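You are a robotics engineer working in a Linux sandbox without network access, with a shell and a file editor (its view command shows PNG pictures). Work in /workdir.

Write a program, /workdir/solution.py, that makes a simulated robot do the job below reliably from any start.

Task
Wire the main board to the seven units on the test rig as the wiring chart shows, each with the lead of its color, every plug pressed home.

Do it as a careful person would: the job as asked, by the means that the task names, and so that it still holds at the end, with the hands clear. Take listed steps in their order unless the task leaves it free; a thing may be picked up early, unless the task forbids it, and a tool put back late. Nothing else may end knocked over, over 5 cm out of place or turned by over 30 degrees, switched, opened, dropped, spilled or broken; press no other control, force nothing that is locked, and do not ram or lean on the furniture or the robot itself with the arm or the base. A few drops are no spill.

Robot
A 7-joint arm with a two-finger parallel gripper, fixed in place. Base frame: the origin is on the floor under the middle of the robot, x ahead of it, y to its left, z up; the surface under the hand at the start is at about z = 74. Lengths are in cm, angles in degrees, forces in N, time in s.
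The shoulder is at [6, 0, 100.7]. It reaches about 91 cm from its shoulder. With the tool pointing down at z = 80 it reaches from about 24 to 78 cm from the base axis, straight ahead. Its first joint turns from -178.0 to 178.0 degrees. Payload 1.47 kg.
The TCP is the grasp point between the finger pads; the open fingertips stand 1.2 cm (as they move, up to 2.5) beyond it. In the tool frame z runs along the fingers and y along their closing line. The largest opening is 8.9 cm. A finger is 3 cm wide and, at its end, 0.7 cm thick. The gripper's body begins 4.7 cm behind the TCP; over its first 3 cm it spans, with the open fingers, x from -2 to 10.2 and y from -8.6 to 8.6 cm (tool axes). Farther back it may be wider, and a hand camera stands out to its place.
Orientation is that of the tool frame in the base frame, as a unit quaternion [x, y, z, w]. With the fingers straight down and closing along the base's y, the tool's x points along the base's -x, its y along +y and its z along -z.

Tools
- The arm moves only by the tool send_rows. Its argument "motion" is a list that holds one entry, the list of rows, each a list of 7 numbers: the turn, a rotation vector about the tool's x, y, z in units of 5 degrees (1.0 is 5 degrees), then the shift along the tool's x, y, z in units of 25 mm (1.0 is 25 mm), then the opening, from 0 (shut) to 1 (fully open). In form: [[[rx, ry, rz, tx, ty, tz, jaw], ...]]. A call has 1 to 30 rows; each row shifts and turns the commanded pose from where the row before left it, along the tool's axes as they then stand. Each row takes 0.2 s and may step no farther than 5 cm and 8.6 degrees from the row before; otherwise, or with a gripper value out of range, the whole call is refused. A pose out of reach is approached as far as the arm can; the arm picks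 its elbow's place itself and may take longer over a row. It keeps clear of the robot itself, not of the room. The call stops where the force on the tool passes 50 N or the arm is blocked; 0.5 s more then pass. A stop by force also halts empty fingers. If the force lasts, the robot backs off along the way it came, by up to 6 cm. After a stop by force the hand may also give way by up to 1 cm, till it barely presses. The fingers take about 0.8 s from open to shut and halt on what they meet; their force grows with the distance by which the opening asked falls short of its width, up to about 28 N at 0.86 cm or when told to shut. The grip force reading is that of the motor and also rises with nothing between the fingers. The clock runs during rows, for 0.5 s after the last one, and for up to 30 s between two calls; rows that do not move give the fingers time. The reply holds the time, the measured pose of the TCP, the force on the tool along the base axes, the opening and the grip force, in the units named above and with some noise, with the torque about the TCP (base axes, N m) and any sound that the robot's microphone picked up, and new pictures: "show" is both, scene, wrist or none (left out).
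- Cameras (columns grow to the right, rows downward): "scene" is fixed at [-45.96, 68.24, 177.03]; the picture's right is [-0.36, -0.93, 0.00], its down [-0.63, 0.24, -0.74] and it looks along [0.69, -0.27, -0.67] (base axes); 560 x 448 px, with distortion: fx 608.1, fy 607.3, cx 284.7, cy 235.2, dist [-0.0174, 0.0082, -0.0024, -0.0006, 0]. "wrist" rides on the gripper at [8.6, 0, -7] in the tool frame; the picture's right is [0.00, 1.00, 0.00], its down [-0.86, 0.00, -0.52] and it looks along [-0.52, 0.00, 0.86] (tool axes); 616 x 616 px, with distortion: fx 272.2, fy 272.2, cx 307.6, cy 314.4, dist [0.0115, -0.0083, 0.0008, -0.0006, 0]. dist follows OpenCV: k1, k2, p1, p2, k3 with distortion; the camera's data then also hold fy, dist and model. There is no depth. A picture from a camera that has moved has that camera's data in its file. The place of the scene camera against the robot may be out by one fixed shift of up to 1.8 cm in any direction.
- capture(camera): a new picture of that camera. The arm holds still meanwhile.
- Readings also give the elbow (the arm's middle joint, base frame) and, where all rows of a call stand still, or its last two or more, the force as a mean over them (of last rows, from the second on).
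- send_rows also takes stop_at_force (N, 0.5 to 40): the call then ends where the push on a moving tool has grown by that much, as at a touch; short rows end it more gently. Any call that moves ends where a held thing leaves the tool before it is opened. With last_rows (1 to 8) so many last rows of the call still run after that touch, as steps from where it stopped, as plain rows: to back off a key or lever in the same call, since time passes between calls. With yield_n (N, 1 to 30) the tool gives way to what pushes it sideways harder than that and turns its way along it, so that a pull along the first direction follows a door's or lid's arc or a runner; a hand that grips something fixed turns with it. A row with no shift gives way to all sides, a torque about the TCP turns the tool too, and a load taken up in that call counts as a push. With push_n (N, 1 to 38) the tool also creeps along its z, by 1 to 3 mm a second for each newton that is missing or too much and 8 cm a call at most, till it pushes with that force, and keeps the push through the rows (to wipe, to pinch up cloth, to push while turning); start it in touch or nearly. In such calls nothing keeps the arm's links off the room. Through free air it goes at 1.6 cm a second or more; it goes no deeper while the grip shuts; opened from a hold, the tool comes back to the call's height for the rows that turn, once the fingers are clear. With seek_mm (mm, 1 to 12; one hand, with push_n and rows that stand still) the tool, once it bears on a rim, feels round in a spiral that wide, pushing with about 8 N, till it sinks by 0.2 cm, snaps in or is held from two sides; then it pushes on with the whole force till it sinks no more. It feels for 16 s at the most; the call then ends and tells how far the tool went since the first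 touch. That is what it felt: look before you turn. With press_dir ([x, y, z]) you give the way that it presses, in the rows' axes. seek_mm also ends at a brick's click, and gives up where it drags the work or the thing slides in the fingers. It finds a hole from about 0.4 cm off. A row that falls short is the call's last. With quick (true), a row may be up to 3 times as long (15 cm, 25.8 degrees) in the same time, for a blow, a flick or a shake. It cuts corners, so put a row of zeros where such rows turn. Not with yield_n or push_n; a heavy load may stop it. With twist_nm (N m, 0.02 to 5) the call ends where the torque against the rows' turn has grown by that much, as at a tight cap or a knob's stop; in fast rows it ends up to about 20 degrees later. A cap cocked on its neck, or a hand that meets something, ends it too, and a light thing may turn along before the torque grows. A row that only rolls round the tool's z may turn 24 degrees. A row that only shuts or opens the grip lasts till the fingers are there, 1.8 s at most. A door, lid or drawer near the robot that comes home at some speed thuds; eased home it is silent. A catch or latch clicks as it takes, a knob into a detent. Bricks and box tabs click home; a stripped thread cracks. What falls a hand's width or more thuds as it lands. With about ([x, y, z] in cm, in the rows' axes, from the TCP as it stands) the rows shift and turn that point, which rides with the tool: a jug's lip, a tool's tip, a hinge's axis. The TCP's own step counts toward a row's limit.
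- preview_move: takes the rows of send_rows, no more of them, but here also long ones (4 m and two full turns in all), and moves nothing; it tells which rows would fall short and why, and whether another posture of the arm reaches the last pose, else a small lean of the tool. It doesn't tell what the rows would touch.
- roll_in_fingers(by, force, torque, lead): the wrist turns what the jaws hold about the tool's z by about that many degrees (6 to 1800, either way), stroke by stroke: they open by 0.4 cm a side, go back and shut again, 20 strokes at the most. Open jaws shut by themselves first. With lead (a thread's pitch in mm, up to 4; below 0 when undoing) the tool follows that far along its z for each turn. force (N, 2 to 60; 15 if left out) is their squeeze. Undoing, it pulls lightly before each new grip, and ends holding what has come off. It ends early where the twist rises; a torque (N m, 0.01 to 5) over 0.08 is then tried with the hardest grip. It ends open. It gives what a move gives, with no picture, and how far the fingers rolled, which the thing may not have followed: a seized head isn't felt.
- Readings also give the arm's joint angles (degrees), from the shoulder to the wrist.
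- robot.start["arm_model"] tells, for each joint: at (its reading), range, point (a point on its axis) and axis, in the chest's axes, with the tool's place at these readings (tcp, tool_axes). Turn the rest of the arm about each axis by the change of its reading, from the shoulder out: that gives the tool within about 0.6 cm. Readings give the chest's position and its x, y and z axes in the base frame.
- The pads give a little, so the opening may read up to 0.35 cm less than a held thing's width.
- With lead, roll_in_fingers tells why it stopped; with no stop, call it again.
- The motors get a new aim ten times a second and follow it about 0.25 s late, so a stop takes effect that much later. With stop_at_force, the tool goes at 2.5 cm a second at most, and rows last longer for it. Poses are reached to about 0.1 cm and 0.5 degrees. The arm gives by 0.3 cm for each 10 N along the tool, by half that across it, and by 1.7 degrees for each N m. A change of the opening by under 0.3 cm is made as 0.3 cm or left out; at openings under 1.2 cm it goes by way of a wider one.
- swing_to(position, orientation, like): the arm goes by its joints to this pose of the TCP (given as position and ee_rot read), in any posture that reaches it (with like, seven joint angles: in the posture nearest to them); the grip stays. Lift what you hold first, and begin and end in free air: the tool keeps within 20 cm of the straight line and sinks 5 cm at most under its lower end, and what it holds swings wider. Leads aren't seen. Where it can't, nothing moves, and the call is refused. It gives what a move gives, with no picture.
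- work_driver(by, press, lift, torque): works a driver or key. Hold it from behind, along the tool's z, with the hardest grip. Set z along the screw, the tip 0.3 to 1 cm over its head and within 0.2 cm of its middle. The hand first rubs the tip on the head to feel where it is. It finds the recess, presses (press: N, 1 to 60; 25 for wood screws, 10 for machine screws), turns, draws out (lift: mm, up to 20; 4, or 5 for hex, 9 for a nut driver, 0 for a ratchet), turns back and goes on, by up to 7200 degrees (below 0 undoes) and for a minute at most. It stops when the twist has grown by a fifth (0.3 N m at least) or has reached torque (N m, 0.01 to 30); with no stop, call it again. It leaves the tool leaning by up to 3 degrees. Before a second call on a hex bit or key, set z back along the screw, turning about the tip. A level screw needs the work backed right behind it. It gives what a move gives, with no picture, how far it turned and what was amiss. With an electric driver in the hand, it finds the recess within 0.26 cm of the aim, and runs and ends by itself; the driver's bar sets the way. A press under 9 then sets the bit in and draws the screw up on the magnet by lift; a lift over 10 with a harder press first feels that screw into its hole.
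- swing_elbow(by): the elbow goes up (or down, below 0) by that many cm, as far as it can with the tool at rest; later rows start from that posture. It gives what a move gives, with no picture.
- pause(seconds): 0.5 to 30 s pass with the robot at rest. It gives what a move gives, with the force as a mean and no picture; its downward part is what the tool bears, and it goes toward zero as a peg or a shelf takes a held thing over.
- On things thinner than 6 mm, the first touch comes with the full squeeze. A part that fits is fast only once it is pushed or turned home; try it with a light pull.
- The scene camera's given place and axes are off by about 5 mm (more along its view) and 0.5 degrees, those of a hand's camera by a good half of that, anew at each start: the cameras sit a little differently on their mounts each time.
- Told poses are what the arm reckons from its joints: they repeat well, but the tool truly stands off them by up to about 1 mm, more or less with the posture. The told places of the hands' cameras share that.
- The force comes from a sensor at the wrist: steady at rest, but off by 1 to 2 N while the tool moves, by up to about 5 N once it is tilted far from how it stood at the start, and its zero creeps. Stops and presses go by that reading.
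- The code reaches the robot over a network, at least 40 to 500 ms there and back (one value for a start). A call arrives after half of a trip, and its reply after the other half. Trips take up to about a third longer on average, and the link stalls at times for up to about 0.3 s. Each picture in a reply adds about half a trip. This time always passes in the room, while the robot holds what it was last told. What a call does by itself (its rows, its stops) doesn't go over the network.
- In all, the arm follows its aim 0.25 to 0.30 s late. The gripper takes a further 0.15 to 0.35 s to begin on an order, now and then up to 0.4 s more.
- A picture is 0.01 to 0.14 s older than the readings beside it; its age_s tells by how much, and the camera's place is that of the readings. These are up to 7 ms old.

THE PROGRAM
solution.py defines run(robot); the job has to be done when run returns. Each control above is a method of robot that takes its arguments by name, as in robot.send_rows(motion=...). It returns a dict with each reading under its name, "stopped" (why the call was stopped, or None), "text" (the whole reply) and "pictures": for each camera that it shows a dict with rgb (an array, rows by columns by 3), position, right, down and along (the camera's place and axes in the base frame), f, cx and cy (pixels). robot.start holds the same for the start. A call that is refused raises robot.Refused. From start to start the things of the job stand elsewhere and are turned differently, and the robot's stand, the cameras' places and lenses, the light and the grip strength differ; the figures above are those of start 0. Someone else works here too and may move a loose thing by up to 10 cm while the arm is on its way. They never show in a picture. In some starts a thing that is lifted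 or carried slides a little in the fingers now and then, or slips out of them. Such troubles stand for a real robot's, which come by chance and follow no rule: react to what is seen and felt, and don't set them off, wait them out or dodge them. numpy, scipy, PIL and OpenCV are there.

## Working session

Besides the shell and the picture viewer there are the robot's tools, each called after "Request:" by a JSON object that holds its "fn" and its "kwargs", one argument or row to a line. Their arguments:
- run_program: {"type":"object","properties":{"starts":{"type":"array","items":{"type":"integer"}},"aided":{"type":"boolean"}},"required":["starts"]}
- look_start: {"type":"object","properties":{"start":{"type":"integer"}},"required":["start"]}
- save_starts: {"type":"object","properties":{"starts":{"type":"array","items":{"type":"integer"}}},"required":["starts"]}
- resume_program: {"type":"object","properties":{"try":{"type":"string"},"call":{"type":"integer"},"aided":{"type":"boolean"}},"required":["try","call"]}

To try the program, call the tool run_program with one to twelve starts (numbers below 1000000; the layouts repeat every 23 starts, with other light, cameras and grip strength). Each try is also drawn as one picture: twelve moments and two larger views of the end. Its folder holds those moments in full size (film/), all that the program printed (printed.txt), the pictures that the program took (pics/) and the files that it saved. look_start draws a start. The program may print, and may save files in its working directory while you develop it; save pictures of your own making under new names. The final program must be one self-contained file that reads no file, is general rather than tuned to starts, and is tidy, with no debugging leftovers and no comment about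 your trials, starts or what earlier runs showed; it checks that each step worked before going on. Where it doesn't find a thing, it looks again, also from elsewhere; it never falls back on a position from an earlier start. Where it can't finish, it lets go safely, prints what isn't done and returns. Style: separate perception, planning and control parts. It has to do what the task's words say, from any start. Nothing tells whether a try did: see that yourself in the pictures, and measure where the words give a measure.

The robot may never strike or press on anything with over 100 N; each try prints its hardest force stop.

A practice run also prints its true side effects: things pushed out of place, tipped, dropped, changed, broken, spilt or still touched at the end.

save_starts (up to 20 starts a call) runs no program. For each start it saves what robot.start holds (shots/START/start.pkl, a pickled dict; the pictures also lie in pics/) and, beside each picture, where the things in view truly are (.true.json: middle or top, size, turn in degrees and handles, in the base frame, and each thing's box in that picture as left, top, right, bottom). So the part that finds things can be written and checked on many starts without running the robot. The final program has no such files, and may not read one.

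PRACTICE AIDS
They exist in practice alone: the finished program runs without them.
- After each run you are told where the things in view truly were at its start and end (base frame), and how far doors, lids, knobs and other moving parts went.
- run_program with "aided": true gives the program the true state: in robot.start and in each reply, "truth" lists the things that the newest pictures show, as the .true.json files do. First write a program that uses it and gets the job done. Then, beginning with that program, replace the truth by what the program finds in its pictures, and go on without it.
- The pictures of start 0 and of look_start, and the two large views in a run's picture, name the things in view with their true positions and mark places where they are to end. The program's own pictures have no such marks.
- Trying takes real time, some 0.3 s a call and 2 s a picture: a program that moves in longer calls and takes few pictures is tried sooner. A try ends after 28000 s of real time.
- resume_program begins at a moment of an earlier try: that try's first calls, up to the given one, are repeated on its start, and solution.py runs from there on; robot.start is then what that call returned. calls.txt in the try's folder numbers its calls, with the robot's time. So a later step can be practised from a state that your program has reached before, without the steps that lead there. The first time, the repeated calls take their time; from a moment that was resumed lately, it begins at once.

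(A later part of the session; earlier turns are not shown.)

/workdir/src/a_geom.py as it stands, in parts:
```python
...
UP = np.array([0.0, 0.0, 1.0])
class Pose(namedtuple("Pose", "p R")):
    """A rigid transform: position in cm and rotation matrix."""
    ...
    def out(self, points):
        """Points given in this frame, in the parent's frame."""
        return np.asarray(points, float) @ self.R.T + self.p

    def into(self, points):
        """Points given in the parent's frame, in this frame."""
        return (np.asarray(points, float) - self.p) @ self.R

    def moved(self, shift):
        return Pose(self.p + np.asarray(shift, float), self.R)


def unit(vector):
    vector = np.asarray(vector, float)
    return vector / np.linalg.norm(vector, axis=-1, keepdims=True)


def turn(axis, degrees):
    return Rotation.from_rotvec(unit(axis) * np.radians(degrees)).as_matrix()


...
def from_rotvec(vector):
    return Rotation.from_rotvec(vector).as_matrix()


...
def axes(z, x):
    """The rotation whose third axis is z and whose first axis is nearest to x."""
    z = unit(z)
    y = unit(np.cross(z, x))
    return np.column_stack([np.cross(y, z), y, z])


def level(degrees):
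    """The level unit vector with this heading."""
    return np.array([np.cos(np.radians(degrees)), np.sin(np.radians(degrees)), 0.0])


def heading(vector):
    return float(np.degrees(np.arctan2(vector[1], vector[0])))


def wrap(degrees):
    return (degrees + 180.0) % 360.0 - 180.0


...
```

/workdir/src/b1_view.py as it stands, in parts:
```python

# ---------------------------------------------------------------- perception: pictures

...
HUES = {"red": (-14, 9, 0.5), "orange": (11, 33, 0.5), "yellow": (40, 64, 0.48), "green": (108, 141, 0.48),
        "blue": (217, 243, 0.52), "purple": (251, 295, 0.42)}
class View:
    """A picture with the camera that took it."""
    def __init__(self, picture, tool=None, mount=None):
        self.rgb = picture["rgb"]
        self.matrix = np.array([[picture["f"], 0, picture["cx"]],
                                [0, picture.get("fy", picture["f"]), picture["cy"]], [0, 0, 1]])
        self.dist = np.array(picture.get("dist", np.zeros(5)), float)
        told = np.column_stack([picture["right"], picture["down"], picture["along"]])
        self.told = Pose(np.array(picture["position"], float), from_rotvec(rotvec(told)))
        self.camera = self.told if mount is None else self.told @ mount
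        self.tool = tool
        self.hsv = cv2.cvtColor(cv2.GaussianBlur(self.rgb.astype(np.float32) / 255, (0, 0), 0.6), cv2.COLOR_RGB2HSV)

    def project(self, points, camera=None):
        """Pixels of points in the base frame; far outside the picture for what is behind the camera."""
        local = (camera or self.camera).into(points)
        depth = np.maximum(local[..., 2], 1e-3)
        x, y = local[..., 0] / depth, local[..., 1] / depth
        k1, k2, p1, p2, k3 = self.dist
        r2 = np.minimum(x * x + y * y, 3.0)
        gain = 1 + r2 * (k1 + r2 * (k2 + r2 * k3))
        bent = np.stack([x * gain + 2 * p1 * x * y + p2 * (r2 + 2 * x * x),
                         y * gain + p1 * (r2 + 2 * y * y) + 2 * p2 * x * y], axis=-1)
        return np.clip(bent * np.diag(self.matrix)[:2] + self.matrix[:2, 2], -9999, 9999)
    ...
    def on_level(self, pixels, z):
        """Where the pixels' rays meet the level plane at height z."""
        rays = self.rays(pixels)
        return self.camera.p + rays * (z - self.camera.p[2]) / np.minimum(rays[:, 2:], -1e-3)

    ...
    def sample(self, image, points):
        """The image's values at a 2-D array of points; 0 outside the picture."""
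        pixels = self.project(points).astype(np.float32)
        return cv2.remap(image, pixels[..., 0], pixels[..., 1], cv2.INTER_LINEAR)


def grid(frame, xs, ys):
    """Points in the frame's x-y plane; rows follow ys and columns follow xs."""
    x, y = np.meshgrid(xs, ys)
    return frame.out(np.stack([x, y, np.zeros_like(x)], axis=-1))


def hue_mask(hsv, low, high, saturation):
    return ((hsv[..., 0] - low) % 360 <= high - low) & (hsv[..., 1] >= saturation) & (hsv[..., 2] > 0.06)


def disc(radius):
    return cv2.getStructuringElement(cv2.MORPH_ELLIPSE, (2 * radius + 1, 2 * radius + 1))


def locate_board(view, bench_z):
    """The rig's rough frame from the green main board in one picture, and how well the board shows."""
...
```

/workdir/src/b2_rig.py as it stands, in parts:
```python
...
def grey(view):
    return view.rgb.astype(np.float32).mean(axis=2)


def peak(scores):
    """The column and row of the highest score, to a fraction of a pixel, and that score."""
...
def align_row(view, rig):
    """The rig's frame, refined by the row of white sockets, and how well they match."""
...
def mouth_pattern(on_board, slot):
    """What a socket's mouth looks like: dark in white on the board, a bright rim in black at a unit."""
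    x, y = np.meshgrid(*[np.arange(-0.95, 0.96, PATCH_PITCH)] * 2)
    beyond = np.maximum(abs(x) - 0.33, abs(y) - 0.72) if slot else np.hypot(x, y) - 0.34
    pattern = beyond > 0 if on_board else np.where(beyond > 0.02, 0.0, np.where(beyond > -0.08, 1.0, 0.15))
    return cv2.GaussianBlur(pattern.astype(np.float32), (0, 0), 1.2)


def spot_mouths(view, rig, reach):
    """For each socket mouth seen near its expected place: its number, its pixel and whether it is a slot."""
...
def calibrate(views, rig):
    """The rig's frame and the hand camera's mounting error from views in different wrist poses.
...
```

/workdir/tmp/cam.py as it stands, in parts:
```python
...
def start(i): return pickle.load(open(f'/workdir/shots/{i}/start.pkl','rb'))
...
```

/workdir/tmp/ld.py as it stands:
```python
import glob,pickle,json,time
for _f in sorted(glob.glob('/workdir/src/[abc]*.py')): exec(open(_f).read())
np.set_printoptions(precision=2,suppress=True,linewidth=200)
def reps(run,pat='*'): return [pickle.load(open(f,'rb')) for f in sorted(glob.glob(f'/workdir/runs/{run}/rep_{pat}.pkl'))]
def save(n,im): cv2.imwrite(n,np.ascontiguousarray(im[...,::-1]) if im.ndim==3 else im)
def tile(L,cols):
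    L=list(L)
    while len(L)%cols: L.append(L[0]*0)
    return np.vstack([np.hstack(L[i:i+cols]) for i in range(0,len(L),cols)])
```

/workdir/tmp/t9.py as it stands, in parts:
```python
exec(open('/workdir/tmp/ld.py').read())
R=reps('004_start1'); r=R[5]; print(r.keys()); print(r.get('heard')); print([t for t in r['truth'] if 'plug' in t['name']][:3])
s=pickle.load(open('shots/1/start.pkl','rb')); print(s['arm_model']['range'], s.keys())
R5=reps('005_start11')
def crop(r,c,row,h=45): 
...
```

View /workdir/tmp/a.png

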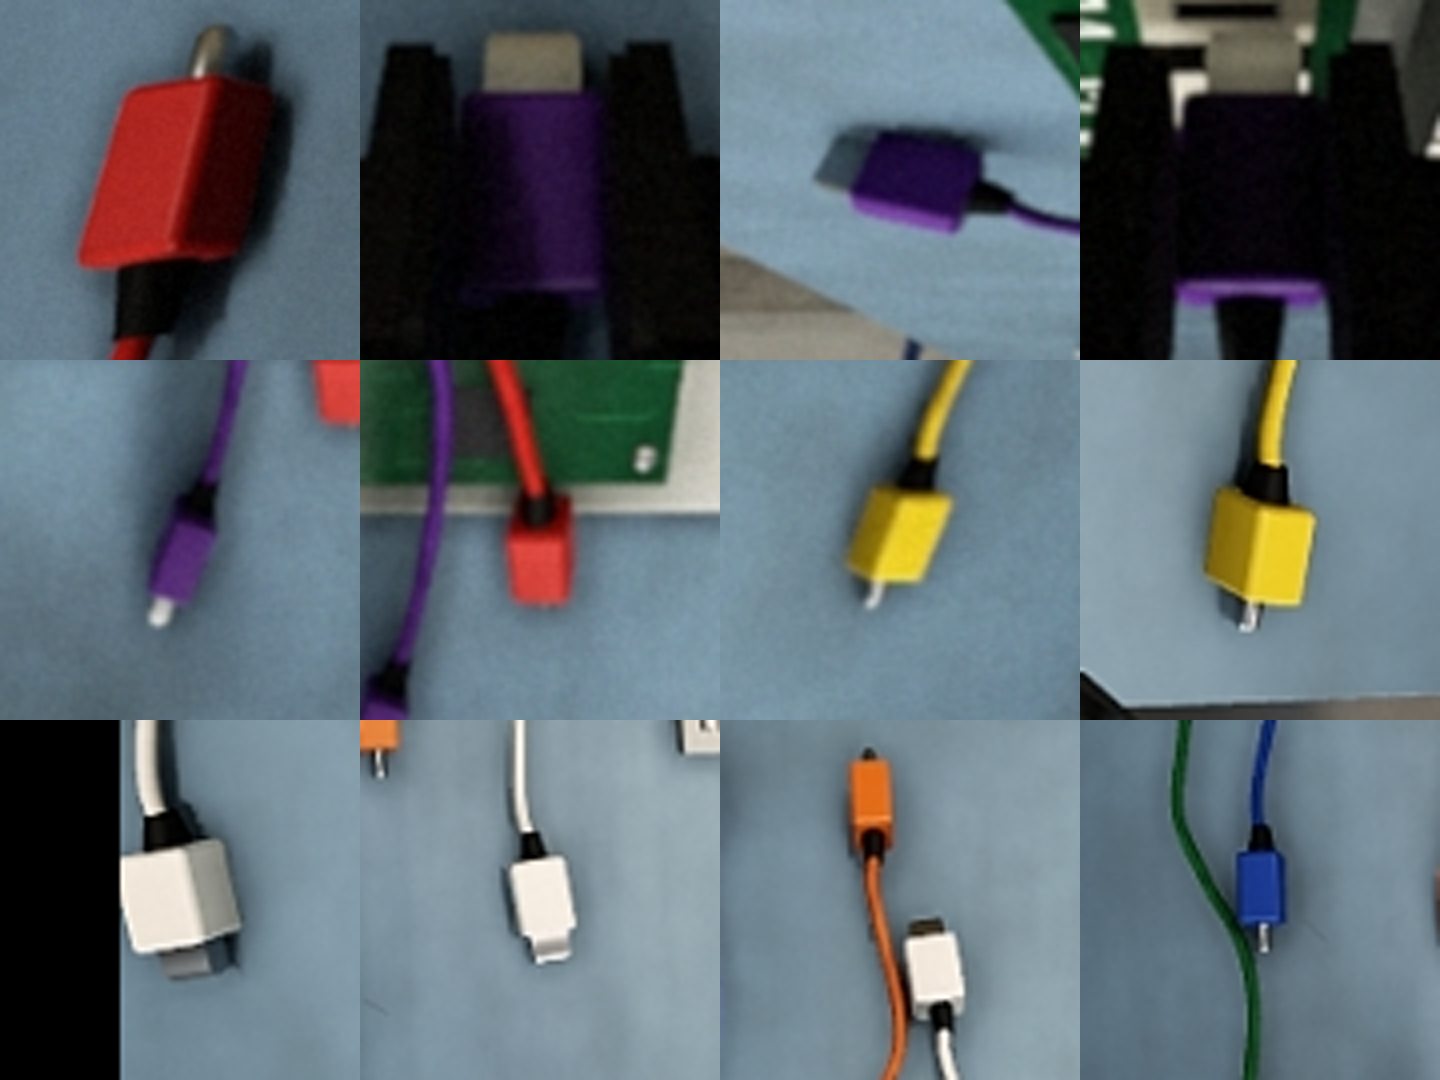

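```bash
cd /workdir; cat > src/b4_plug.py <<'E'


# ---------------------------------------------------------------- perception: plugs and leads

# A plug's frame: origin in the middle of its body, z toward its pin, y across its wider faces.
ROUND_BODY, FLAT_BODY = np.array([0.7, 0.7, 1.2]), np.array([0.6, 0.9, 1.2])
PIN_LENGTH, BOOT_LENGTH = 1.0, 0.85

Lead = namedtuple("Lead", "colour body board unit")


def ramp(values, zero, one):
    return np.clip((values - zero) / (one - zero), 0, 1)


def likeness(view, colour):
    """How much each pixel looks like a lead's plastic, from 0 to 1."""
    hue, saturation, value = np.moveaxis(view.hsv, 2, 0)
    if colour != "white":
        low, high, least = HUES[colour]
        return (ramp(abs(wrap(hue - (low + high) / 2)) - (high - low) / 2, 3, -3)
                * ramp(saturation, least - 0.1, least + 0.1) * ramp(value, 0.04, 0.08))
    bench = hue_mask(view.hsv, 185, 220, 0.1).astype(np.float32) + 1e-6
    around = cv2.blur(np.dstack([saturation * bench, value * bench, bench]), (61, 61))
    tint, shine = around[..., 0] / around[..., 2], around[..., 1] / around[..., 2]
    bluish = abs(wrap(hue - 205)) < 70
    return (ramp(saturation / np.where(bluish, np.clip(tint, 0.12, 0.4), 0.4), 0.65, 0.35)
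            * ramp(value / (shine + 1e-3), 0.5, 0.7)).astype(np.float32)


def darkness(view):
    """How much each pixel looks like a plug's black boot, from 0 to 1."""
    value = view.hsv[..., 2]
    around = cv2.morphologyEx(value, cv2.MORPH_CLOSE, np.ones((31, 31), np.uint8))
    return ramp(value / np.clip(around, 0.1, 0.6), 0.55, 0.2)


def ray_gap(origins, rays, half):
    """By how much each ray passes outside a box round the origin; below 0 where it goes through."""
    a, b = [1, 2, 0], [2, 0, 1]
    first, second = rays[a], rays[b]
    gaps = abs(origins[a] * second - origins[b] * first) - half[a, None] * abs(second) - half[b, None] * abs(first)
    return (gaps / np.sqrt(first ** 2 + second ** 2 + 1e-9)).max(axis=0)


class Outline:
    """The pictures round one place, against which a plug's pose is scored and fitted."""

    def __init__(self, views, lead, centre, pitch):
        self.lead, self.pitch = lead, pitch
        steps = np.arange(-2.7, 2.71, pitch)
        parts = []
        for view in views:
            points = grid(Pose(centre, axes(centre - view.camera.p, view.camera.R[:, 0])), steps, steps)
            blur = 0.5 * pitch * view.scale(centre)
            layers = view.sample(cv2.GaussianBlur(view.layers(lead.colour), (0, 0), blur), points).reshape(-1, 3)
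            rays = unit(points.reshape(-1, 3) - view.camera.p)
            soft = np.hypot(0.7 * pitch, 0.8 / view.scale(centre))
            parts.append(np.column_stack([layers, rays, np.tile(np.r_[view.camera.p, soft], (len(rays), 1))]))
        table = np.vstack(parts)
        table = table[table[:, 2] > 0.99].T.astype(np.float32)
        self.colour, self.dark, self.rays, self.origins, self.soft = table[0], table[1], table[3:6], table[6:9], table[9]

    def draw(self, pose):
        """The colour and the darkness that a plug in this pose would show, and each ray's gap to its body."""
        R, body = pose.R.T.astype(np.float32), self.lead.body.astype(np.float32)
        origins, rays = R @ (self.origins - pose.p[:, None].astype(np.float32)), R @ self.rays

        def cover(along, half):
            gap = ray_gap(origins - np.float32([[0], [0], [along]]), rays, np.float32(half))
            return 0.5 - 0.5 * np.tanh(gap / (1.2 * self.soft)), gap

        shell, gap = cover(0, body)
        boot = cover(-body[2] - BOOT_LENGTH / 2, [0.33, 0.33, BOOT_LENGTH / 2])[0]
        pin = cover(body[2] + PIN_LENGTH / 2, [0.2, 0.6 if body[1] > body[0] else 0.2, PIN_LENGTH / 2])[0]
        boot = boot * (1 - shell * (origins[2] > -body[2]))
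        pin = pin * (1 - shell * (origins[2] < body[2]))
        colour = shell * (1 - boot) * (1 - pin)
        return colour + (0.5 * pin if self.lead.colour == "white" else 0), boot, gap

    def misses(self, pose):
        colour, boot, _ = self.draw(pose)
        return self.pitch * np.r_[colour - self.colour, 0.7 * (boot - self.dark)]

    def cost(self, pose):
        return float((self.misses(pose) ** 2).sum())

    def fit(self, pose, slack, rounds):
        """The best pose near this one; `slack` is how far each shift (cm) and turn (radians) may go freely."""
        for _ in range(rounds):
            misses = self.misses(pose)
            slopes = np.array([self.misses(nudged(pose, step)) - misses for step in 0.02 * np.eye(6)]) / 0.02
            pose = nudged(pose, -np.linalg.solve(slopes @ slopes.T + np.diag(0.02 / slack ** 2), slopes @ misses))
        return pose

    def quality(self, pose):
        """Near 1 where the colour fills the outline and ends at it, and the boot is dark."""
        colour, boot, gap = self.draw(pose)
        inside, ring = colour > 0.8, (gap > 0.15) & (gap < 0.5)
        if inside.sum() * self.pitch ** 2 < 1.0:
            return 0.0
        pale = ((boot > 0.6) * (1 - self.dark)).sum() / ((boot > 0.6).sum() + 0.1 / self.pitch ** 2)
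        return float(self.colour[inside].mean() - self.colour[ring].mean() - 0.3 * pale)


def nudged(pose, step):
    return pose @ Pose(step[:3], from_rotvec(step[3:]))


def plug_axes(yaw, pitch=0.0, roll=0.0):
    """A plug that points along a heading, dipped by `pitch`; without roll its x is up."""
    return axes(level(yaw), UP) @ turn([0, 1, 0], -pitch) @ turn(UP, roll)


def fit_plug(views, lead, centre):
    """A plug's pose near a place, and its quality. From one view it is taken to lie flat."""
    rough = Outline(views, lead, centre, 0.2)
    free = len(views) > 1
    slack = np.array([1.0] * 6 if free else [1e-3, 1, 1, 1, 1e-3, 1e-3])
    guesses = [Pose(centre, plug_axes(yaw, pitch, roll)) for yaw in range(0, 360, 20)
               for pitch in ((0, 30, 60) if free else (0,)) for roll in ((0, 45, 90, 135) if free else (0,))]
    best = min((rough.fit(guess, slack, 5) for guess in sorted(guesses, key=rough.cost)[:6 if free else 2]), key=rough.cost)
    fine = Outline(views, lead, best.p, 0.09)
    rolls = (0, 45, 90, 135) if free else (0,)
    pose = min((fine.fit(Pose(best.p, best.R @ turn(UP, roll)), slack, 6) for roll in rolls), key=fine.cost)
    return pose, fine.quality(pose)


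def blobs(view, lead, z):
    """The pixels at which something of the lead's colour and of a plug's size shows, about at height z."""
    mask = view.layers(lead.colour)[..., 0] > 0.5
    depth = cv2.distanceTransform(mask.astype(np.uint8), cv2.DIST_L2, 5)
    peaks = (depth >= cv2.dilate(depth, disc(5))) & (depth > 1.9)
    if not peaks.any():
        return []
    pixels = np.argwhere(peaks)[:, ::-1]
    scales = view.scale(view.on_level(pixels, z))
    radii = depth[peaks] / scales
    found = []
    for index in np.argsort(-radii):
        pixel, scale = pixels[index], scales[index]
        if 0.42 < radii[index] < 1.7 and all(np.linalg.norm(pixel - other) > 1.8 * scale for other in found):
            near = np.argwhere(depth > 0.6 * radii[index] * scale)[:, ::-1]
            found.append(near[np.linalg.norm(near - pixel, axis=1) < 1.5 * scale].mean(axis=0))
    return found
E
python - <<'E'
import re
s=open('/workdir/src/b1_view.py').read()
s=s.replace('''cv2.COLOR_RGB2HSV)

    def project''','''cv2.COLOR_RGB2HSV)
        self.kept = {}

    def layers(self, colour):
        """An image of three layers: likeness to a lead's colour, darkness, and 1 where the hand hides nothing."""
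        if colour not in self.kept:
            clear = np.ones(self.rgb.shape[:2], np.float32)
            clear[520:] = 0
            self.kept[colour] = np.dstack([likeness(self, colour) * clear, darkness(self), clear]).astype(np.float32)
        return self.kept[colour]

    def project''')
open('/workdir/src/b1_view.py','w').write(s)
E
cat > tmp/t10.py <<'E'
exec(open('/workdir/tmp/ld.py').read())
W=[('blue',0,0,1),('red',0,1,0),('purple',1,2,4),('yellow',0,3,3),('white',1,4,2),('green',1,5,6),('orange',0,6,5)]
LEADS={c:Lead(c,FLAT_BODY if f else ROUND_BODY,j,7+u) for c,f,j,u in W}
def overlay(view,lead,pose,h=2.9,size=240):
    c=view.project(pose.p); s=view.scale(pose.p)*h; k=size/(2*s)
    M=np.array([[k,0,size/2-k*c[0]],[0,k,size/2-k*c[1]]]); im=cv2.warpAffine(view.rgb,M,(size,size),flags=cv2.INTER_CUBIC)
    C=np.array(list(itertools.product((-1,1),repeat=3))); P=view.project(pose.out(C*lead.body))@M[:,:2].T+M[:,2]
    for i,j in itertools.combinations(range(8),2):
        if abs(C[i]-C[j]).sum()==2: cv2.line(im,tuple(P[i].round().astype(int).tolist()),tuple(P[j].round().astype(int).tolist()),(0,255,255),1)
    P=view.project(pose.out([[0,0,1.2],[0,0,2.2]]))@M[:,:2].T+M[:,2]; cv2.line(im,*[tuple(p.round().astype(int).tolist()) for p in P],(255,0,255),1)
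    return im
def ypr(R):
    z=R[:,2]; y=heading(z); p=-np.degrees(np.arcsin(z[2])); r=heading((plug_axes(y,p).T@R)[:,0]); return np.array([y,p,r]).round(1)
E
cat > tmp/t11.py <<'E'
exec(open('/workdir/tmp/t10.py').read())
R5=reps('005_start11'); V=[View(r['pictures']['wrist']) for r in R5]
rig,sc=align_row(V[0],Pose(np.array([59.65,-8.93,74]),turn(UP,-90))); rig,mount,slots,n=calibrate([V[0],V[1],V[5],V[6]],rig)
V=[View(r['pictures']['wrist'],mount=mount) for r in R5]; L=[]
print([t for t in R5[2].get('truth',[]) if 'plug' in t['name']][:2])
for v in (V[2],V[4]):
  for c,lead in LEADS.items():
    for px in blobs(v,lead,74.7):
        p=v.on_level([px],74+lead.body[0])[0]; l=rig.into(p)
        if abs(l[0])<22 or l[1]<-23 or l[1]>44 or abs(l[0])>62: continue
        t=time.time(); pose,q=fit_plug([v],lead,p); print(c,rig.into(pose.p),pose.p,ypr(pose.R),round(q,2),round(time.time()-t,2)); L.append(overlay(v,lead,pose,size=180))
R=reps('004_start1')
for c,p,ids in (('purple',[32.3,-21.5,75.1],(3,8)),('red',[36.9,-25.4,75.4],(12,17))):
    vs=[View(R[i]['pictures']['wrist']) for i in ids]; t=time.time(); pose,q=fit_plug(vs,LEADS[c],np.array(p)); print(c,pose.p,ypr(pose.R),q,time.time()-t,[ (t['centre'],t['yaw'],t['tilt']) for t in R[ids[1]]['truth'] if t['name']==c+' plug'])
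    L+=[overlay(v,LEADS[c],pose,size=180) for v in vs]
save('tmp/a.png',tile(L,7))
E
python tmp/t11.py
```

```text
[{'name': 'red plug', 'centre': [52.1, -40.2, 74.7], 'size': [1.4, 1.4, 4.2], 'yaw': -80.0, 'tilt': 90, 'foot_top_z': [74.0, 75.4]}, {'name': 'red plug', 'centre': [80.2, -34.9, 74.7], 'size': [1.4, 1.4, 4.2], 'yaw': -79.0, 'tilt': 90, 'foot_top_z': [74.0, 75.4]}]
blue [-39.66  -4.93   0.66] [54.91 30.76 74.7 ] [-178.8   -0.    -0. ] 0.95 0.03
blue [-40.08  23.57   0.66] [83.42 31.04 74.7 ] [ 3. -0.  0.] 0.87 0.03
white [-27.62 -11.76   0.56] [48.02 18.75 74.6 ] [-171.5    0.    -0. ] 0.84 0.03
white [-22.53  25.59   0.56] [85.35 13.47 74.6 ] [-120.4    0.     0. ] 0.43 0.03
white [-31.63  16.56   0.56] [76.36 22.62 74.6 ] [6.9 0.  0. ] 0.87 0.03
white [-22.14  29.09   0.56] [88.85 13.07 74.6 ] [164.8   0.    0. ] 0.42 0.03
white [-21.93  12.37   0.56] [72.13 12.95 74.6 ] [166.3   0.    0. ] 0.5 0.03
green [-42.95  12.29   0.56] [72.16 33.96 74.6 ] [ 8.3 -0.   0. ] 0.9 0.03
green [-39.86 -16.07   0.56] [43.78 31.02 74.6 ] [-175.6   -0.    -0. ] 0.9 0.03
orange [-32.96  -5.58   0.66] [54.23 24.06 74.7 ] [-179.5   -0.     0. ] 0.95 0.03
orange [-33.7   22.91   0.66] [82.72 24.66 74.7 ] [ 1.5 -0.   0. ] 0.83 0.03
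red [25.92 20.61  0.66] [ 80.14 -34.95  74.7 ] [14.5 -0.  -0. ] 0.87 0.03
red [31.18 -7.34  0.66] [ 52.16 -40.06  74.7 ] [-169.9   -0.    -0. ] 0.94 0.03
purple [35.16 13.13  0.56] [ 72.61 -44.15  74.6 ] [ 3.1 -0.  -0. ] 0.91 0.03
purple [ 36.56 -15.32   0.56] [ 44.15 -45.41  74.6 ] [-177.3   -0.    -0. ] 0.97 0.03
yellow [31.09 10.96  0.66] [ 70.45 -40.07  74.7 ] [-4.4 -0.   0. ] 0.87 0.03
yellow [ 27.14 -17.26   0.66] [ 42.25 -35.98  74.7 ] [170.1  -0.   -0. ] 0.93 0.03
white [ 36.58 -17.27   0.56] [ 42.2  -45.42  74.6 ] [-173.4   -0.     0. ] 0.06 0.03
purple [ 32.42 -21.44  75.4 ] [166.9  14.   90.6] 0.7506391570103765 0.18511295318603516 [([32.3, -21.5, 75.1], -18.0, 80), ([44.7, -10.3, 79.0], -1.0, 2)]
red [ 36.81 -25.09  75.69] [-140.4   28.   105.1] 0.41000570820485804 0.17100024223327637 [([36.9, -25.5, 75.4], -21.0, 53), ([44.7, -6.8, 79.0], -1.0, 1)]
```

View /workdir/tmp/a.png

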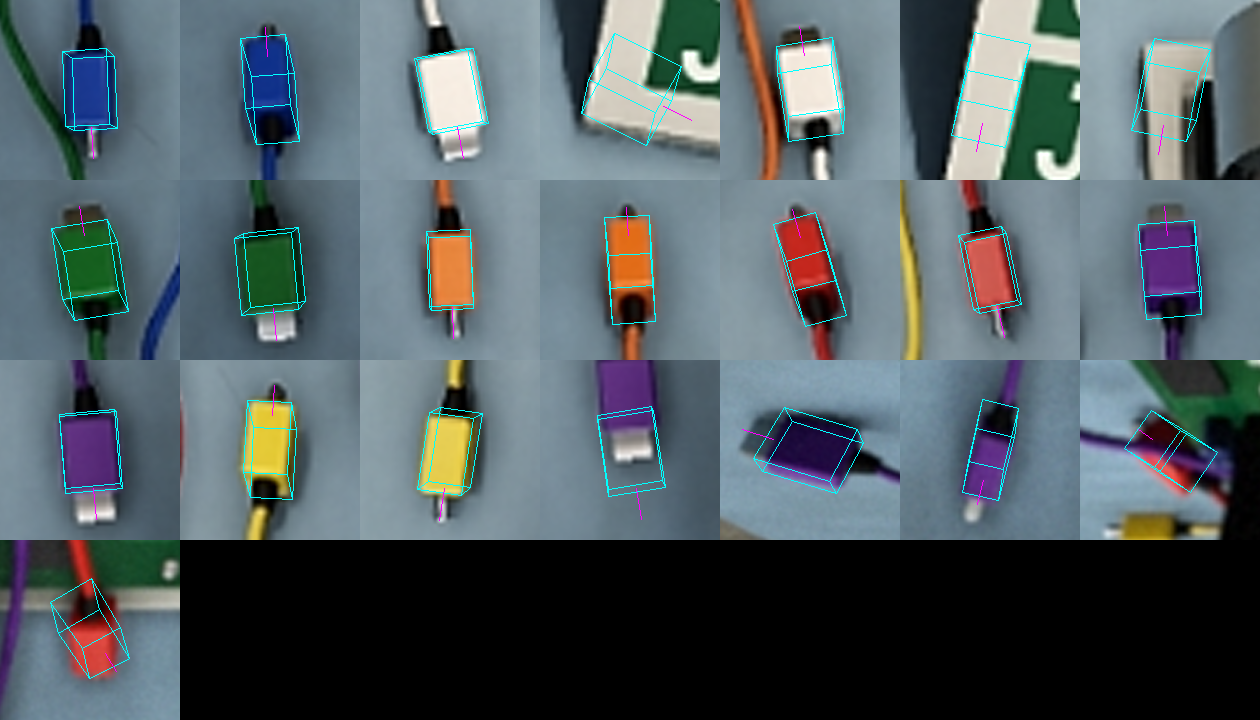

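```bash
cd /workdir; cat > tmp/t12.py <<'E'
exec(open('/workdir/tmp/t10.py').read())
R5=reps('005_start11'); V=[View(r['pictures']['wrist']) for r in R5]
rig,sc=align_row(V[0],Pose(np.array([59.65,-8.93,74]),turn(UP,-90))); rig,mount,slots,n=calibrate([V[0],V[1],V[5],V[6]],rig)
V=[View(r['pictures']['wrist'],mount=mount) for r in R5]
k=616/500
obs=[(3,(0,1),(81*k,41*k)),(3,(1,1),(390*k,56*k)),(3,(0,0),(116*k,238*k)),(3,(1,0),(332*k,268*k)),(0,(1,0),(377*k,68*k)),(2,(0,0),(293*k,76*k)),(4,(1,0),(141*k,113*k)),(6,(1,0),(155*k,283*k))]
def fr(x): return rig@Pose(x[:3],turn(UP,x[3])@turn([1,0,0],90-x[4]))
def res(x): return np.ravel([V[i].project(fr(x).out([(a-.5)*x[5],b*x[6],0]))-px for i,(a,b),px in obs])
s=least_squares(res,[0,17,0,-10,22,36,30]); print(s.x,s.fun)
F=fr(s.x); im=V[3].sample(V[3].rgb,grid(F,np.arange(-20,20,.04),np.arange(32,-2,-.04)))
for x in range(-20,20,2): cv2.putText(im,str(x),(int((x+20)/.04),12),0,.35,(255,0,255),1); cv2.line(im,(int((x+20)/.04),12),(int((x+20)/.04),22),(255,0,255),1)
for y in range(0,32,2): cv2.putText(im,str(y),(0,int((32-y)/.04)),0,.35,(255,0,255),1); cv2.line(im,(12,int((32-y)/.04)),(30,int((32-y)/.04)),(255,0,255),1)
im2=V[0].sample(V[0].rgb,grid(rig.moved([0,0,3.4]),np.arange(-25,25,.05),np.arange(8,1,-.05)))
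save('tmp/a.png',np.vstack([im,im2]))
E
python tmp/t12.py
```

```text
[ -3.48  20.97   0.1  -11.68  28.95  41.9   30.15] [-0.54  1.61 -1.   -1.58  3.17 -0.05 -1.81 -0.42 -1.36 -1.37 -1.96 -0.61 -1.43  3.52 -5.56  0.61]
```

View /workdir/tmp/a.png

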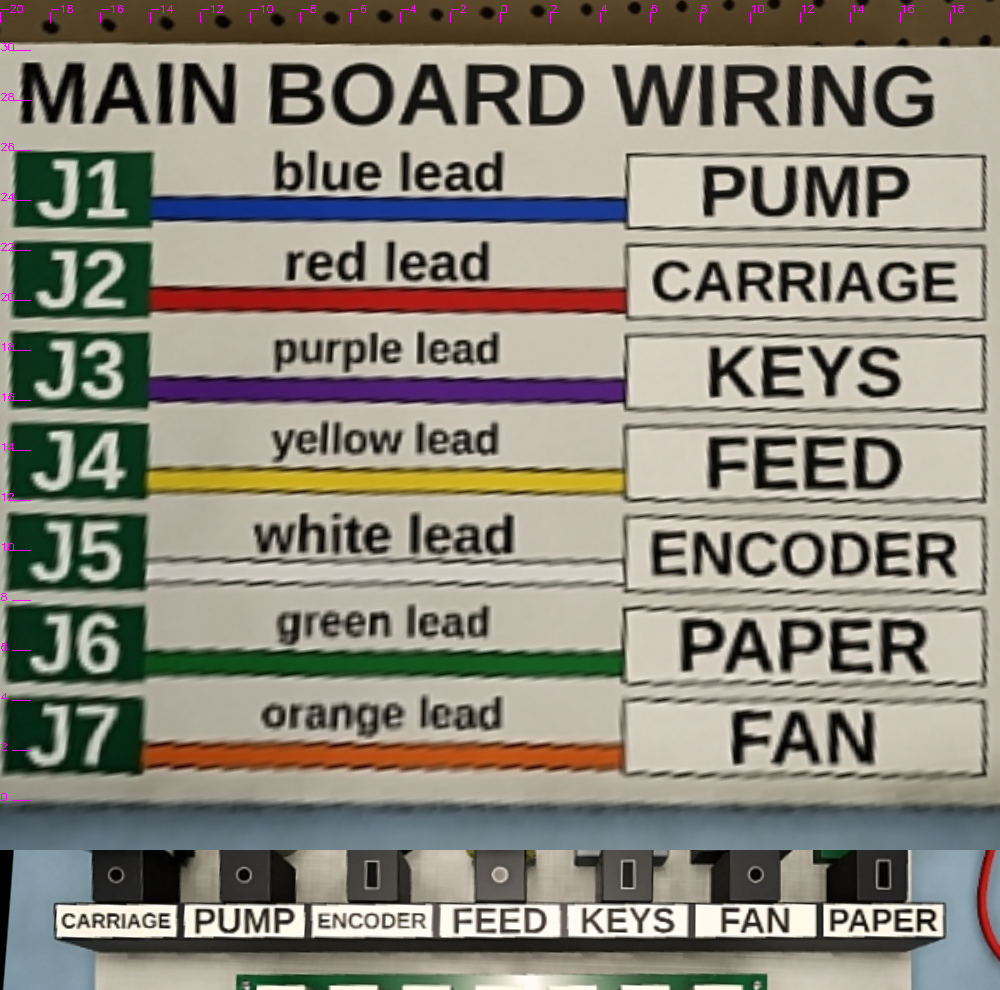

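```bash
cd /workdir; cat > src/b3_chart.py <<'E'


# ---------------------------------------------------------------- perception: the wiring chart

# The chart's frame: origin in the middle of its lower edge, x to the right, y up its face.
CHART_ROWS = 24.4 - 3.64 * np.arange(COUNT)


def standardised(image):
    image = image.astype(np.float32) - image.mean()
    return image / (np.linalg.norm(image) + 1e-6)


def chart_pattern(xs, ys):
    """How white the chart is where, leaving aside what its rows say."""
    x, y = np.meshgrid(xs, ys)
    rise = (y[..., None] - CHART_ROWS)
    pattern = np.where((abs(x) < 21) & (y > 0) & (y < 30), 1.0, 0.3)
    for left, right, middle, half, shade in ((-19.7, -14.1, 0, 1.5, 0.25), (-14.1, 5, -0.75, 0.5, 0.3),
                                             (-9, 0, 0.7, 0.6, 0.7), (8, 16.5, 0, 0.9, 0.6)):
        pattern[(x > left) & (x < right) & (abs(rise - middle).min(axis=2) < half)] = shade
    pattern[(abs(x + 0.9) < 18.3) & (abs(y - 28.2) < 1.2)] = 0.55
    return cv2.GaussianBlur(pattern.astype(np.float32), (0, 0), 1.0)


def locate_chart(view, rig):
    """The chart's frame behind the rig, and how well it matches."""
    def frame(x):
        return rig @ Pose(np.r_[x[:2], 0], turn(UP, x[2]) @ turn([1, 0, 0], 90 - x[3]))

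    pitch, reach = 0.33, 18.0
    xs, ys = np.arange(-23, 23, pitch), np.arange(-1, 32, pitch)
    pattern = chart_pattern(xs, ys)
    whiteness = cv2.GaussianBlur(view.rgb.min(axis=2).astype(np.float32), (0, 0), 2.0)
    found = []
    for depth, yaw in itertools.product(np.arange(14, 36, 1.0), np.arange(-24, 25, 3.0)):
        flat = view.sample(whiteness, grid(frame([0, depth, yaw, 29]), np.arange(xs[0] - reach, xs[-1] + reach, pitch), ys))
        place, score = peak(cv2.matchTemplate(flat, pattern, cv2.TM_CCOEFF_NORMED))
        found.append((score, np.r_[([0, depth, 0] + (place[0] * pitch - reach) * level(yaw))[:2], yaw, 29]))

    def misses(x):
        return (standardised(view.sample(whiteness, grid(frame(x), xs, ys))) - standardised(pattern)).ravel()

    def slopes(x):
        return np.column_stack([misses(x + step) - misses(x - step) for step in 0.1 * np.eye(4)]) / 0.2

    best = least_squares(misses, max(found, key=lambda item: item[0])[1], slopes, max_nfev=30)
    return frame(best.x), 1 - best.cost


def word(view, frame, half_width, half_height):
    """The word printed round the frame's origin, cut to its ink and brought to one size."""
    patch = view.sample(grey(view), grid(frame, np.linspace(-half_width, half_width, 240),
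                                         np.linspace(half_height, -half_height, 56)))
    ink = 1 - patch / (cv2.dilate(patch, np.ones((56, 25), np.uint8)) + 1)
    ink /= np.percentile(ink, 97) + 1e-3
    cols = np.flatnonzero(ink[14:42].max(axis=0) > 0.6)
    rows = np.flatnonzero(ink[:, 60:180].mean(axis=1) > 0.2)
    if len(cols) < 20 or len(rows) < 8:
        return np.zeros((16, 96), np.float32)
    cut = cv2.resize(ink[rows[0]:rows[-1] + 1, cols[0]:cols[-1] + 1], (96, 16), interpolation=cv2.INTER_AREA)
    return standardised(cv2.GaussianBlur(cut, (0, 0), 1.2))


def read_chart(chart_view, chart, rig_view, rig):
    """For each board socket its lead's colour and its unit's place in the row, and how sure the worst one is."""
    names = list(HUES) + ["white"]
    shares = np.zeros((COUNT, len(names)))
    for row, y in enumerate(CHART_ROWS):
        bar = chart_view.sample(chart_view.rgb.astype(np.float32) / 255,
                                grid(chart, np.linspace(-12, 3, 40), y - 0.75 + np.linspace(-0.15, 0.15, 3)))
        hsv = cv2.cvtColor(bar, cv2.COLOR_RGB2HSV)
        shares[row] = [hue_mask(hsv, low - 4, high + 4, 0.35).mean() for low, high, _ in HUES.values()] + \
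                      [(hsv[..., 1] < 0.25).mean()]
    charted = [word(chart_view, chart @ Pose(np.array([12.2, y, 0]), np.eye(3)), 6.7, 1.2) for y in CHART_ROWS]
    labels = [word(rig_view, rig @ Pose(place - [0, 2.35, 0], np.eye(3)), 2.92, 0.68) for place in SOCKETS[COUNT:]]
    alike = np.array([[(first * second).sum() for second in labels] for first in charted])
    rows, colours = linear_sum_assignment(-shares)
    units = linear_sum_assignment(-alike)[1]
    return ([(names[colour], int(place)) for colour, place in zip(colours, units)],
            min(shares[rows, colours].min(), alike[rows, units].min()))
E
cat > tmp/t13.py <<'E'
exec(open('/workdir/tmp/t10.py').read())
R5=reps('005_start11'); V=[View(r['pictures']['wrist']) for r in R5]
rig,sc=align_row(V[0],Pose(np.array([59.65,-8.93,74]),turn(UP,-90))); rig,mount,slots,n=calibrate([V[0],V[1],V[5],V[6]],rig)
V=[View(r['pictures']['wrist'],mount=mount) for r in R5]
t=time.time(); ch,s=locate_chart(V[3],rig); print(rig.into(ch.p),heading((rig.R.T@ch.R)[:,0]),np.degrees(np.arccos(ch.R[2,1])),s,time.time()-t)
print(read_chart(V[3],ch,V[0],rig),slots)
charted = [word(V[3], ch @ Pose(np.array([12.2, y, 0]), np.eye(3)), 6.7, 1.2) for y in CHART_ROWS]
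labels = [word(V[0], rig @ Pose(place - [0, 2.35, 0], np.eye(3)), 2.92, 0.68) for place in SOCKETS[COUNT:]]
print(np.array([[(first * second).sum() for second in labels] for first in charted]))
for k in range(12):
    st=pickle.load(open(f'shots/{k}/start.pkl','rb')); v=View(st['pictures']['scene']); r,_=locate_board(v,74); ch,s=locate_chart(v,r); print(k,r.into(ch.p),round(heading((r.R.T@ch.R)[:,0]),1),np.degrees(np.arccos(ch.R[2,1])).round(1),round(s,2))
L=[]
for v in (V[0],V[1],V[5],V[6]):
    st=np.arange(-1.4,1.4,.025); L.append(np.hstack([v.sample(v.rgb,grid(rig@Pose(p,np.eye(3)),st,st)) for p in SOCKETS]))
save('tmp/a.png',np.vstack(L))
E
python tmp/t13.py
```

```text
[-3.45 21.02  0.  ] -11.699627148089721 27.636790266396815 0.80786 0.7741913795471191
([('blue', 1), ('red', 0), ('purple', 4), ('yellow', 3), ('white', 2), ('green', 6), ('orange', 5)], np.float32(0.9341657)) [False, False, True, False, True, True, False, False, False, False, False, True, False, True]
[[-0.11  0.97  0.14  0.3   0.13  0.22  0.43]
 [ 0.93 -0.06  0.07 -0.01 -0.   -0.01 -0.01]
 [ 0.02  0.14  0.06  0.19  0.98 -0.08  0.25]
 [-0.04  0.31  0.17  0.98  0.23  0.06  0.1 ]
 [ 0.09  0.14  0.94  0.16 -0.01 -0.02  0.17]
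 [ 0.    0.42  0.18  0.12  0.28  0.08  0.98]
 [ 0.04  0.24 -0.02  0.08 -0.09  0.97  0.1 ]]
0 [-7.37 25.35  0.  ] -1.3 31.0 0.84
1 [-4.38 18.66  0.  ] -3.5 30.1 0.86
2 [-4.84 22.01  0.  ] -0.0 30.5 0.84
3 [ 8.45 22.89  0.  ] 9.2 29.7 0.83
4 [ 9.11 20.5   0.  ] 5.7 29.7 0.77
5 [-3.33 23.58  0.  ] -6.9 29.8 0.84
6 [-1.58 19.96  0.  ] -1.7 33.7 0.41
7 [ 1.57 24.46  0.  ] -2.0 30.0 0.85
8 [-0.14 20.85  0.  ] 11.8 30.4 0.82
9 [ 1.17 21.    0.  ] -2.7 30.3 0.83
10 [-2.15 22.17  0.  ] -11.4 29.4 0.77
11 [-2.84 21.29  0.  ] -12.6 30.8 0.83
```

View /workdir/tmp/a.png

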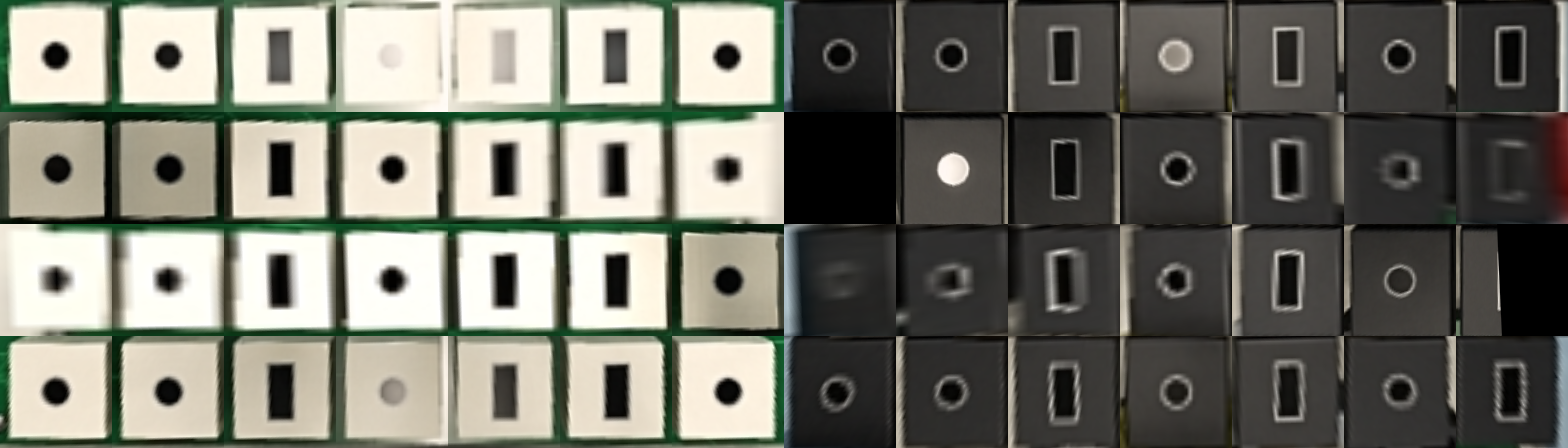

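```bash
cd /workdir; python - <<'E'
s=open('src/b2_rig.py').read()
s=s.replace("np.where(beyond > 0.02, 0.0, np.where(beyond > -0.08, 1.0, 0.15))","np.where(beyond > 0.06, 0.35, np.where(beyond > -0.03, 1.0, 0.0))")
open('src/b2_rig.py','w').write(s)
s=open('src/b3_chart.py').read()
s=s.replace("turn([1, 0, 0], 90 - x[3])","turn([1, 0, 0], 60)").replace("yaw, 29]","yaw]").replace("0.1 * np.eye(4)","0.1 * np.eye(3)")
open('src/b3_chart.py','w').write(s)
E
cat > tmp/t14.py <<'E'
exec(open('/workdir/tmp/t10.py').read())
R5=reps('005_start11'); V=[View(r['pictures']['wrist']) for r in R5]
rig,sc=align_row(V[0],Pose(np.array([59.65,-8.93,74]),turn(UP,-90))); rig,mount,slots,n=calibrate([V[0],V[1],V[5],V[6]],rig)
V=[View(r['pictures']['wrist'],mount=mount) for r in R5]; print(slots,[len(spot_mouths(v,rig,.5)) for v in V])
ch,s=locate_chart(V[3],rig); print(rig.into(ch.p),s,read_chart(V[3],ch,V[0],rig))
xs,ys=np.arange(-24,24,.04),np.arange(15,-8,-.04); zs=np.arange(0,7,.1); C=[]
for z in zs:
    I=[cv2.cvtColor(V[i].sample(V[i].rgb,grid(rig.moved([0,0,z]),xs,ys)),cv2.COLOR_RGB2GRAY).astype(np.float32) for i in (0,6,2,4,1,5)]
    I=[np.log(i+15) for i in I]; I=[i-cv2.GaussianBlur(i,(0,0),8) for i in I]
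    N=[cv2.GaussianBlur(I[0]*j,(0,0),10)/np.sqrt(cv2.GaussianBlur(I[0]**2,(0,0),10)*cv2.GaussianBlur(j*j,(0,0),10)+1e-5) for j in I[1:]]
    C.append(np.sort(N,axis=0)[-3:].mean(0))
C=np.array(C); H=zs[C.argmax(0)]; im=V[0].sample(V[0].rgb,grid(rig.moved([0,0,3.4]),xs,ys)); im=np.ascontiguousarray(im)
col=cv2.applyColorMap((H/7*255).astype(np.uint8),cv2.COLORMAP_JET)[...,::-1].copy()
for u in np.arange(-22.4,23,1.6):
  for v in np.arange(-6,14.1,1.0):
    c,r=int((u+24)/.04),int((15-v)/.04)
    if C[:,r,c].max()>.55: cv2.putText(col,f'{H[r,c]:.1f}',(c-12,r+4),0,.4,(0,0,0) if H[r,c]>1.5 else (255,255,255),1)
for v in range(-6,15,2): cv2.putText(im,str(v),(0,int((15-v)/.04)+4),0,.4,(255,0,255),1)
save('tmp/a.png',np.vstack([im,col]))
E
python tmp/t14.py
```

```text
[False, False, True, False, True, True, False, False, False, True, False, True, False, True] [13, 9, 0, 5, 0, 8, 14]
[-3.5 21.   0. ] 0.76818275 ([('blue', 1), ('red', 0), ('purple', 4), ('yellow', 3), ('white', 2), ('green', 6), ('orange', 5)], np.float32(0.9198342))
```

View /workdir/tmp/a.png

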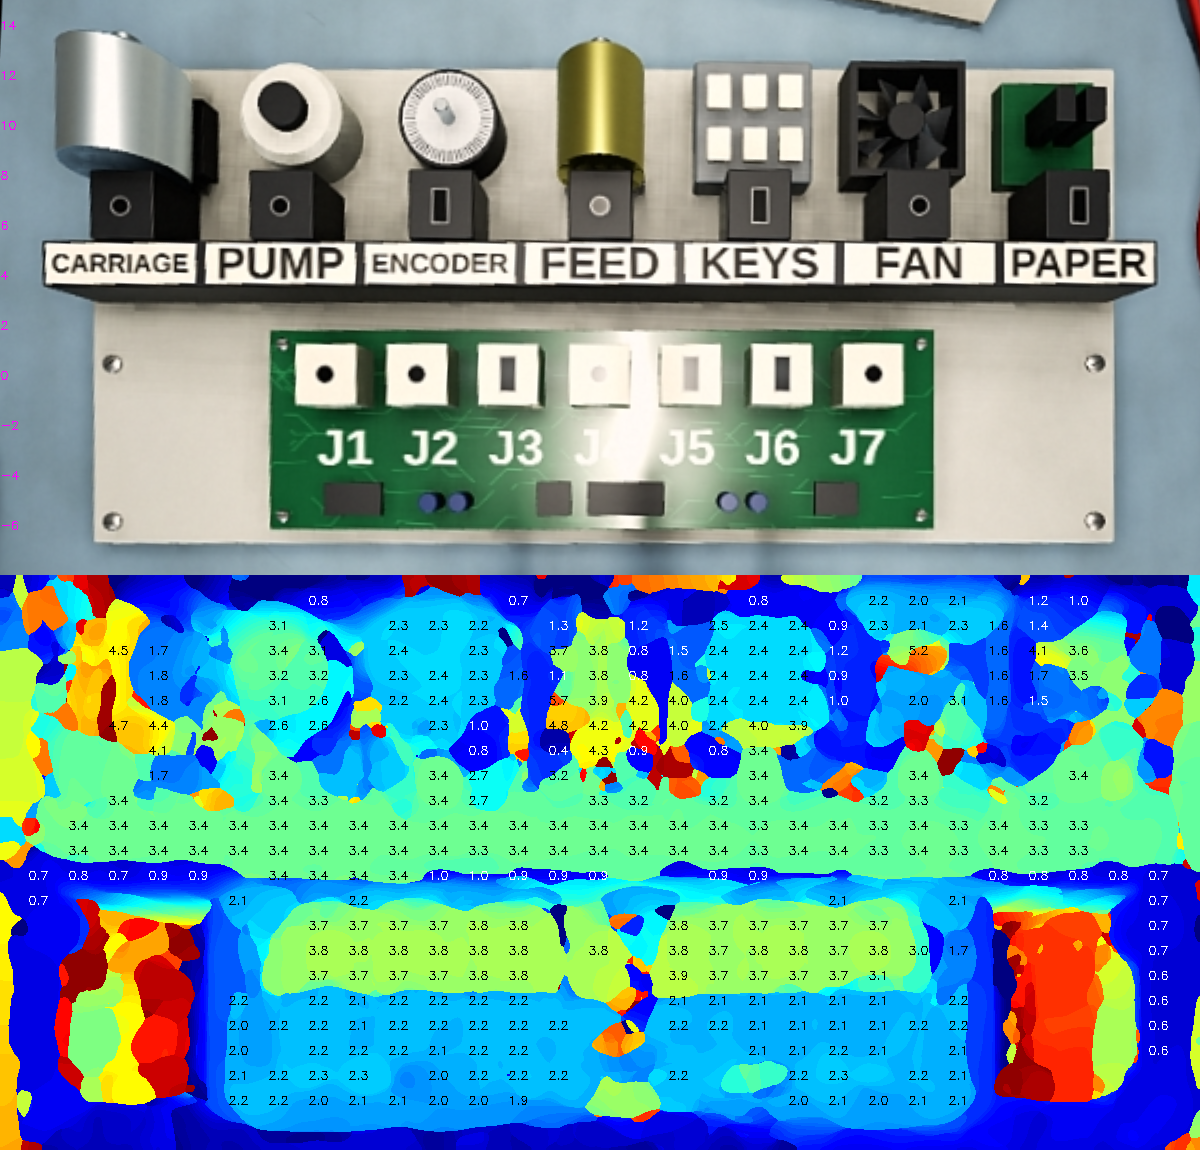

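```bash
cd /workdir; python - <<'E'
import json,glob,pickle
for k in range(12):
    t=json.load(open(glob.glob(f'shots/{k}/pics/*scene*.true.json')[0])); t=t if isinstance(t,list) else t.get('things',t)
    s=pickle.load(open(f'shots/{k}/start.pkl','rb'))
    print(k,min(x['foot_top_z'][0] for x in t if 'foot_top_z' in x),{x['name'] for x in t if 'plug' not in x['name'] and 'lead' not in x['name']},s['position'],s['chest position'],s['joint angles'])
print(s['text'][:600])
E
ls runs/004_start1/pics | head; head -5 runs/004_start1/calls.txt | cut -c1-250
```

```text
0 74.0 set() [42.05, 13.15, 100.82] [0.0, -0.0, 100.7] [91.8, -38.9, -56.6, 126.4, -32.2, 79.4, -131.3]
1 74.0 set() [41.05, -7.19, 104.85] [0.0, 0.01, 100.7] [69.2, -53.6, -52.4, 123.2, -40.0, 94.9, -152.5]
2 74.0 set() [35.19, 15.87, 107.64] [-0.02, -0.01, 100.68] [62.3, -32.2, -24.9, 125.3, -13.0, 84.6, -137.8]
3 74.0 set() [41.96, -33.01, 103.31] [-0.01, -0.0, 100.69] [-38.8, 1.8, -3.8, 104.0, 0.1, 74.3, 137.4]
4 74.0 set() [42.76, 31.98, 106.71] [-0.01, 0.0, 100.68] [39.1, 1.6, 2.0, 98.7, 0.0, 79.8, -138.9]
5 74.0 set() [44.21, -29.94, 103.83] [0.02, -0.0, 100.7] [-35.4, 1.2, -2.8, 103.8, 0.1, 75.0, 141.8]
6 74.0 set() [45.06, 7.61, 107.84] [0.0, -0.02, 100.7] [87.3, -36.2, -55.7, 113.1, -29.2, 89.4, -142.2]
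7 74.0 set() [45.11, 28.55, 104.03] [0.01, -0.01, 100.69] [33.5, 1.0, 2.6, 103.8, 0.0, 75.3, -143.9]
8 74.0 set() [42.9, -21.1, 107.59] [-0.01, 0.0, 100.7] [-39.4, -10.7, 8.7, 110.4, 1.7, 80.1, 148.8]
9 74.0 set() [27.13, 33.62, 105.6] [0.01, -0.0, 100.7] [57.7, -16.0, 0.2, 118.8, 0.0, 77.2, -122.1]
10 74.0 set() [30.93, -39.77, 99.99] [-0.01, -0.03, 100.71] [-57.5, -1.3, -0.4, 112.9, 0.0, 68.3, 122.1]
11 74.0 set() [40.59, -22.22, 103.61] [-0.0, -0.0, 100.7] [-41.5, -13.3, 7.9, 119.4, 1.9, 73.8, 145.7]
time: 0.0
position: [40.59, -22.22, 103.61]
ee_rot: [0.0, 1.0, 0.0, 0.0]
ft_force: [0.0, 0.0, 0.0]
wrist_torque: [0.0, 0.0, 0.0]
width: 8.88
gripper_force: 0.0
joint angles: [-41.5, -13.3, 7.9, 119.4, 1.9, 73.8, 145.7]
elbow: [5.2, 1.62, 130.39]
chest position: [-0.0, -0.0, 100.7]
chest axes: [[1.0, 0.0, 0.0], [0.0, 1.0, 0.0], [0.0, 0.0, 1.0]]
000_scene.json
000_scene.png
000_wrist.json
000_wrist.png
005_wrist.json
005_wrist.png
006_scene.json
006_scene.png
007_scene.json
007_scene.png
1 1.5 s send_rows
2 3.9 s swing_to
3 6.1 s send_rows
4 7.6 s send_rows
5 13.1 s send_rows
```

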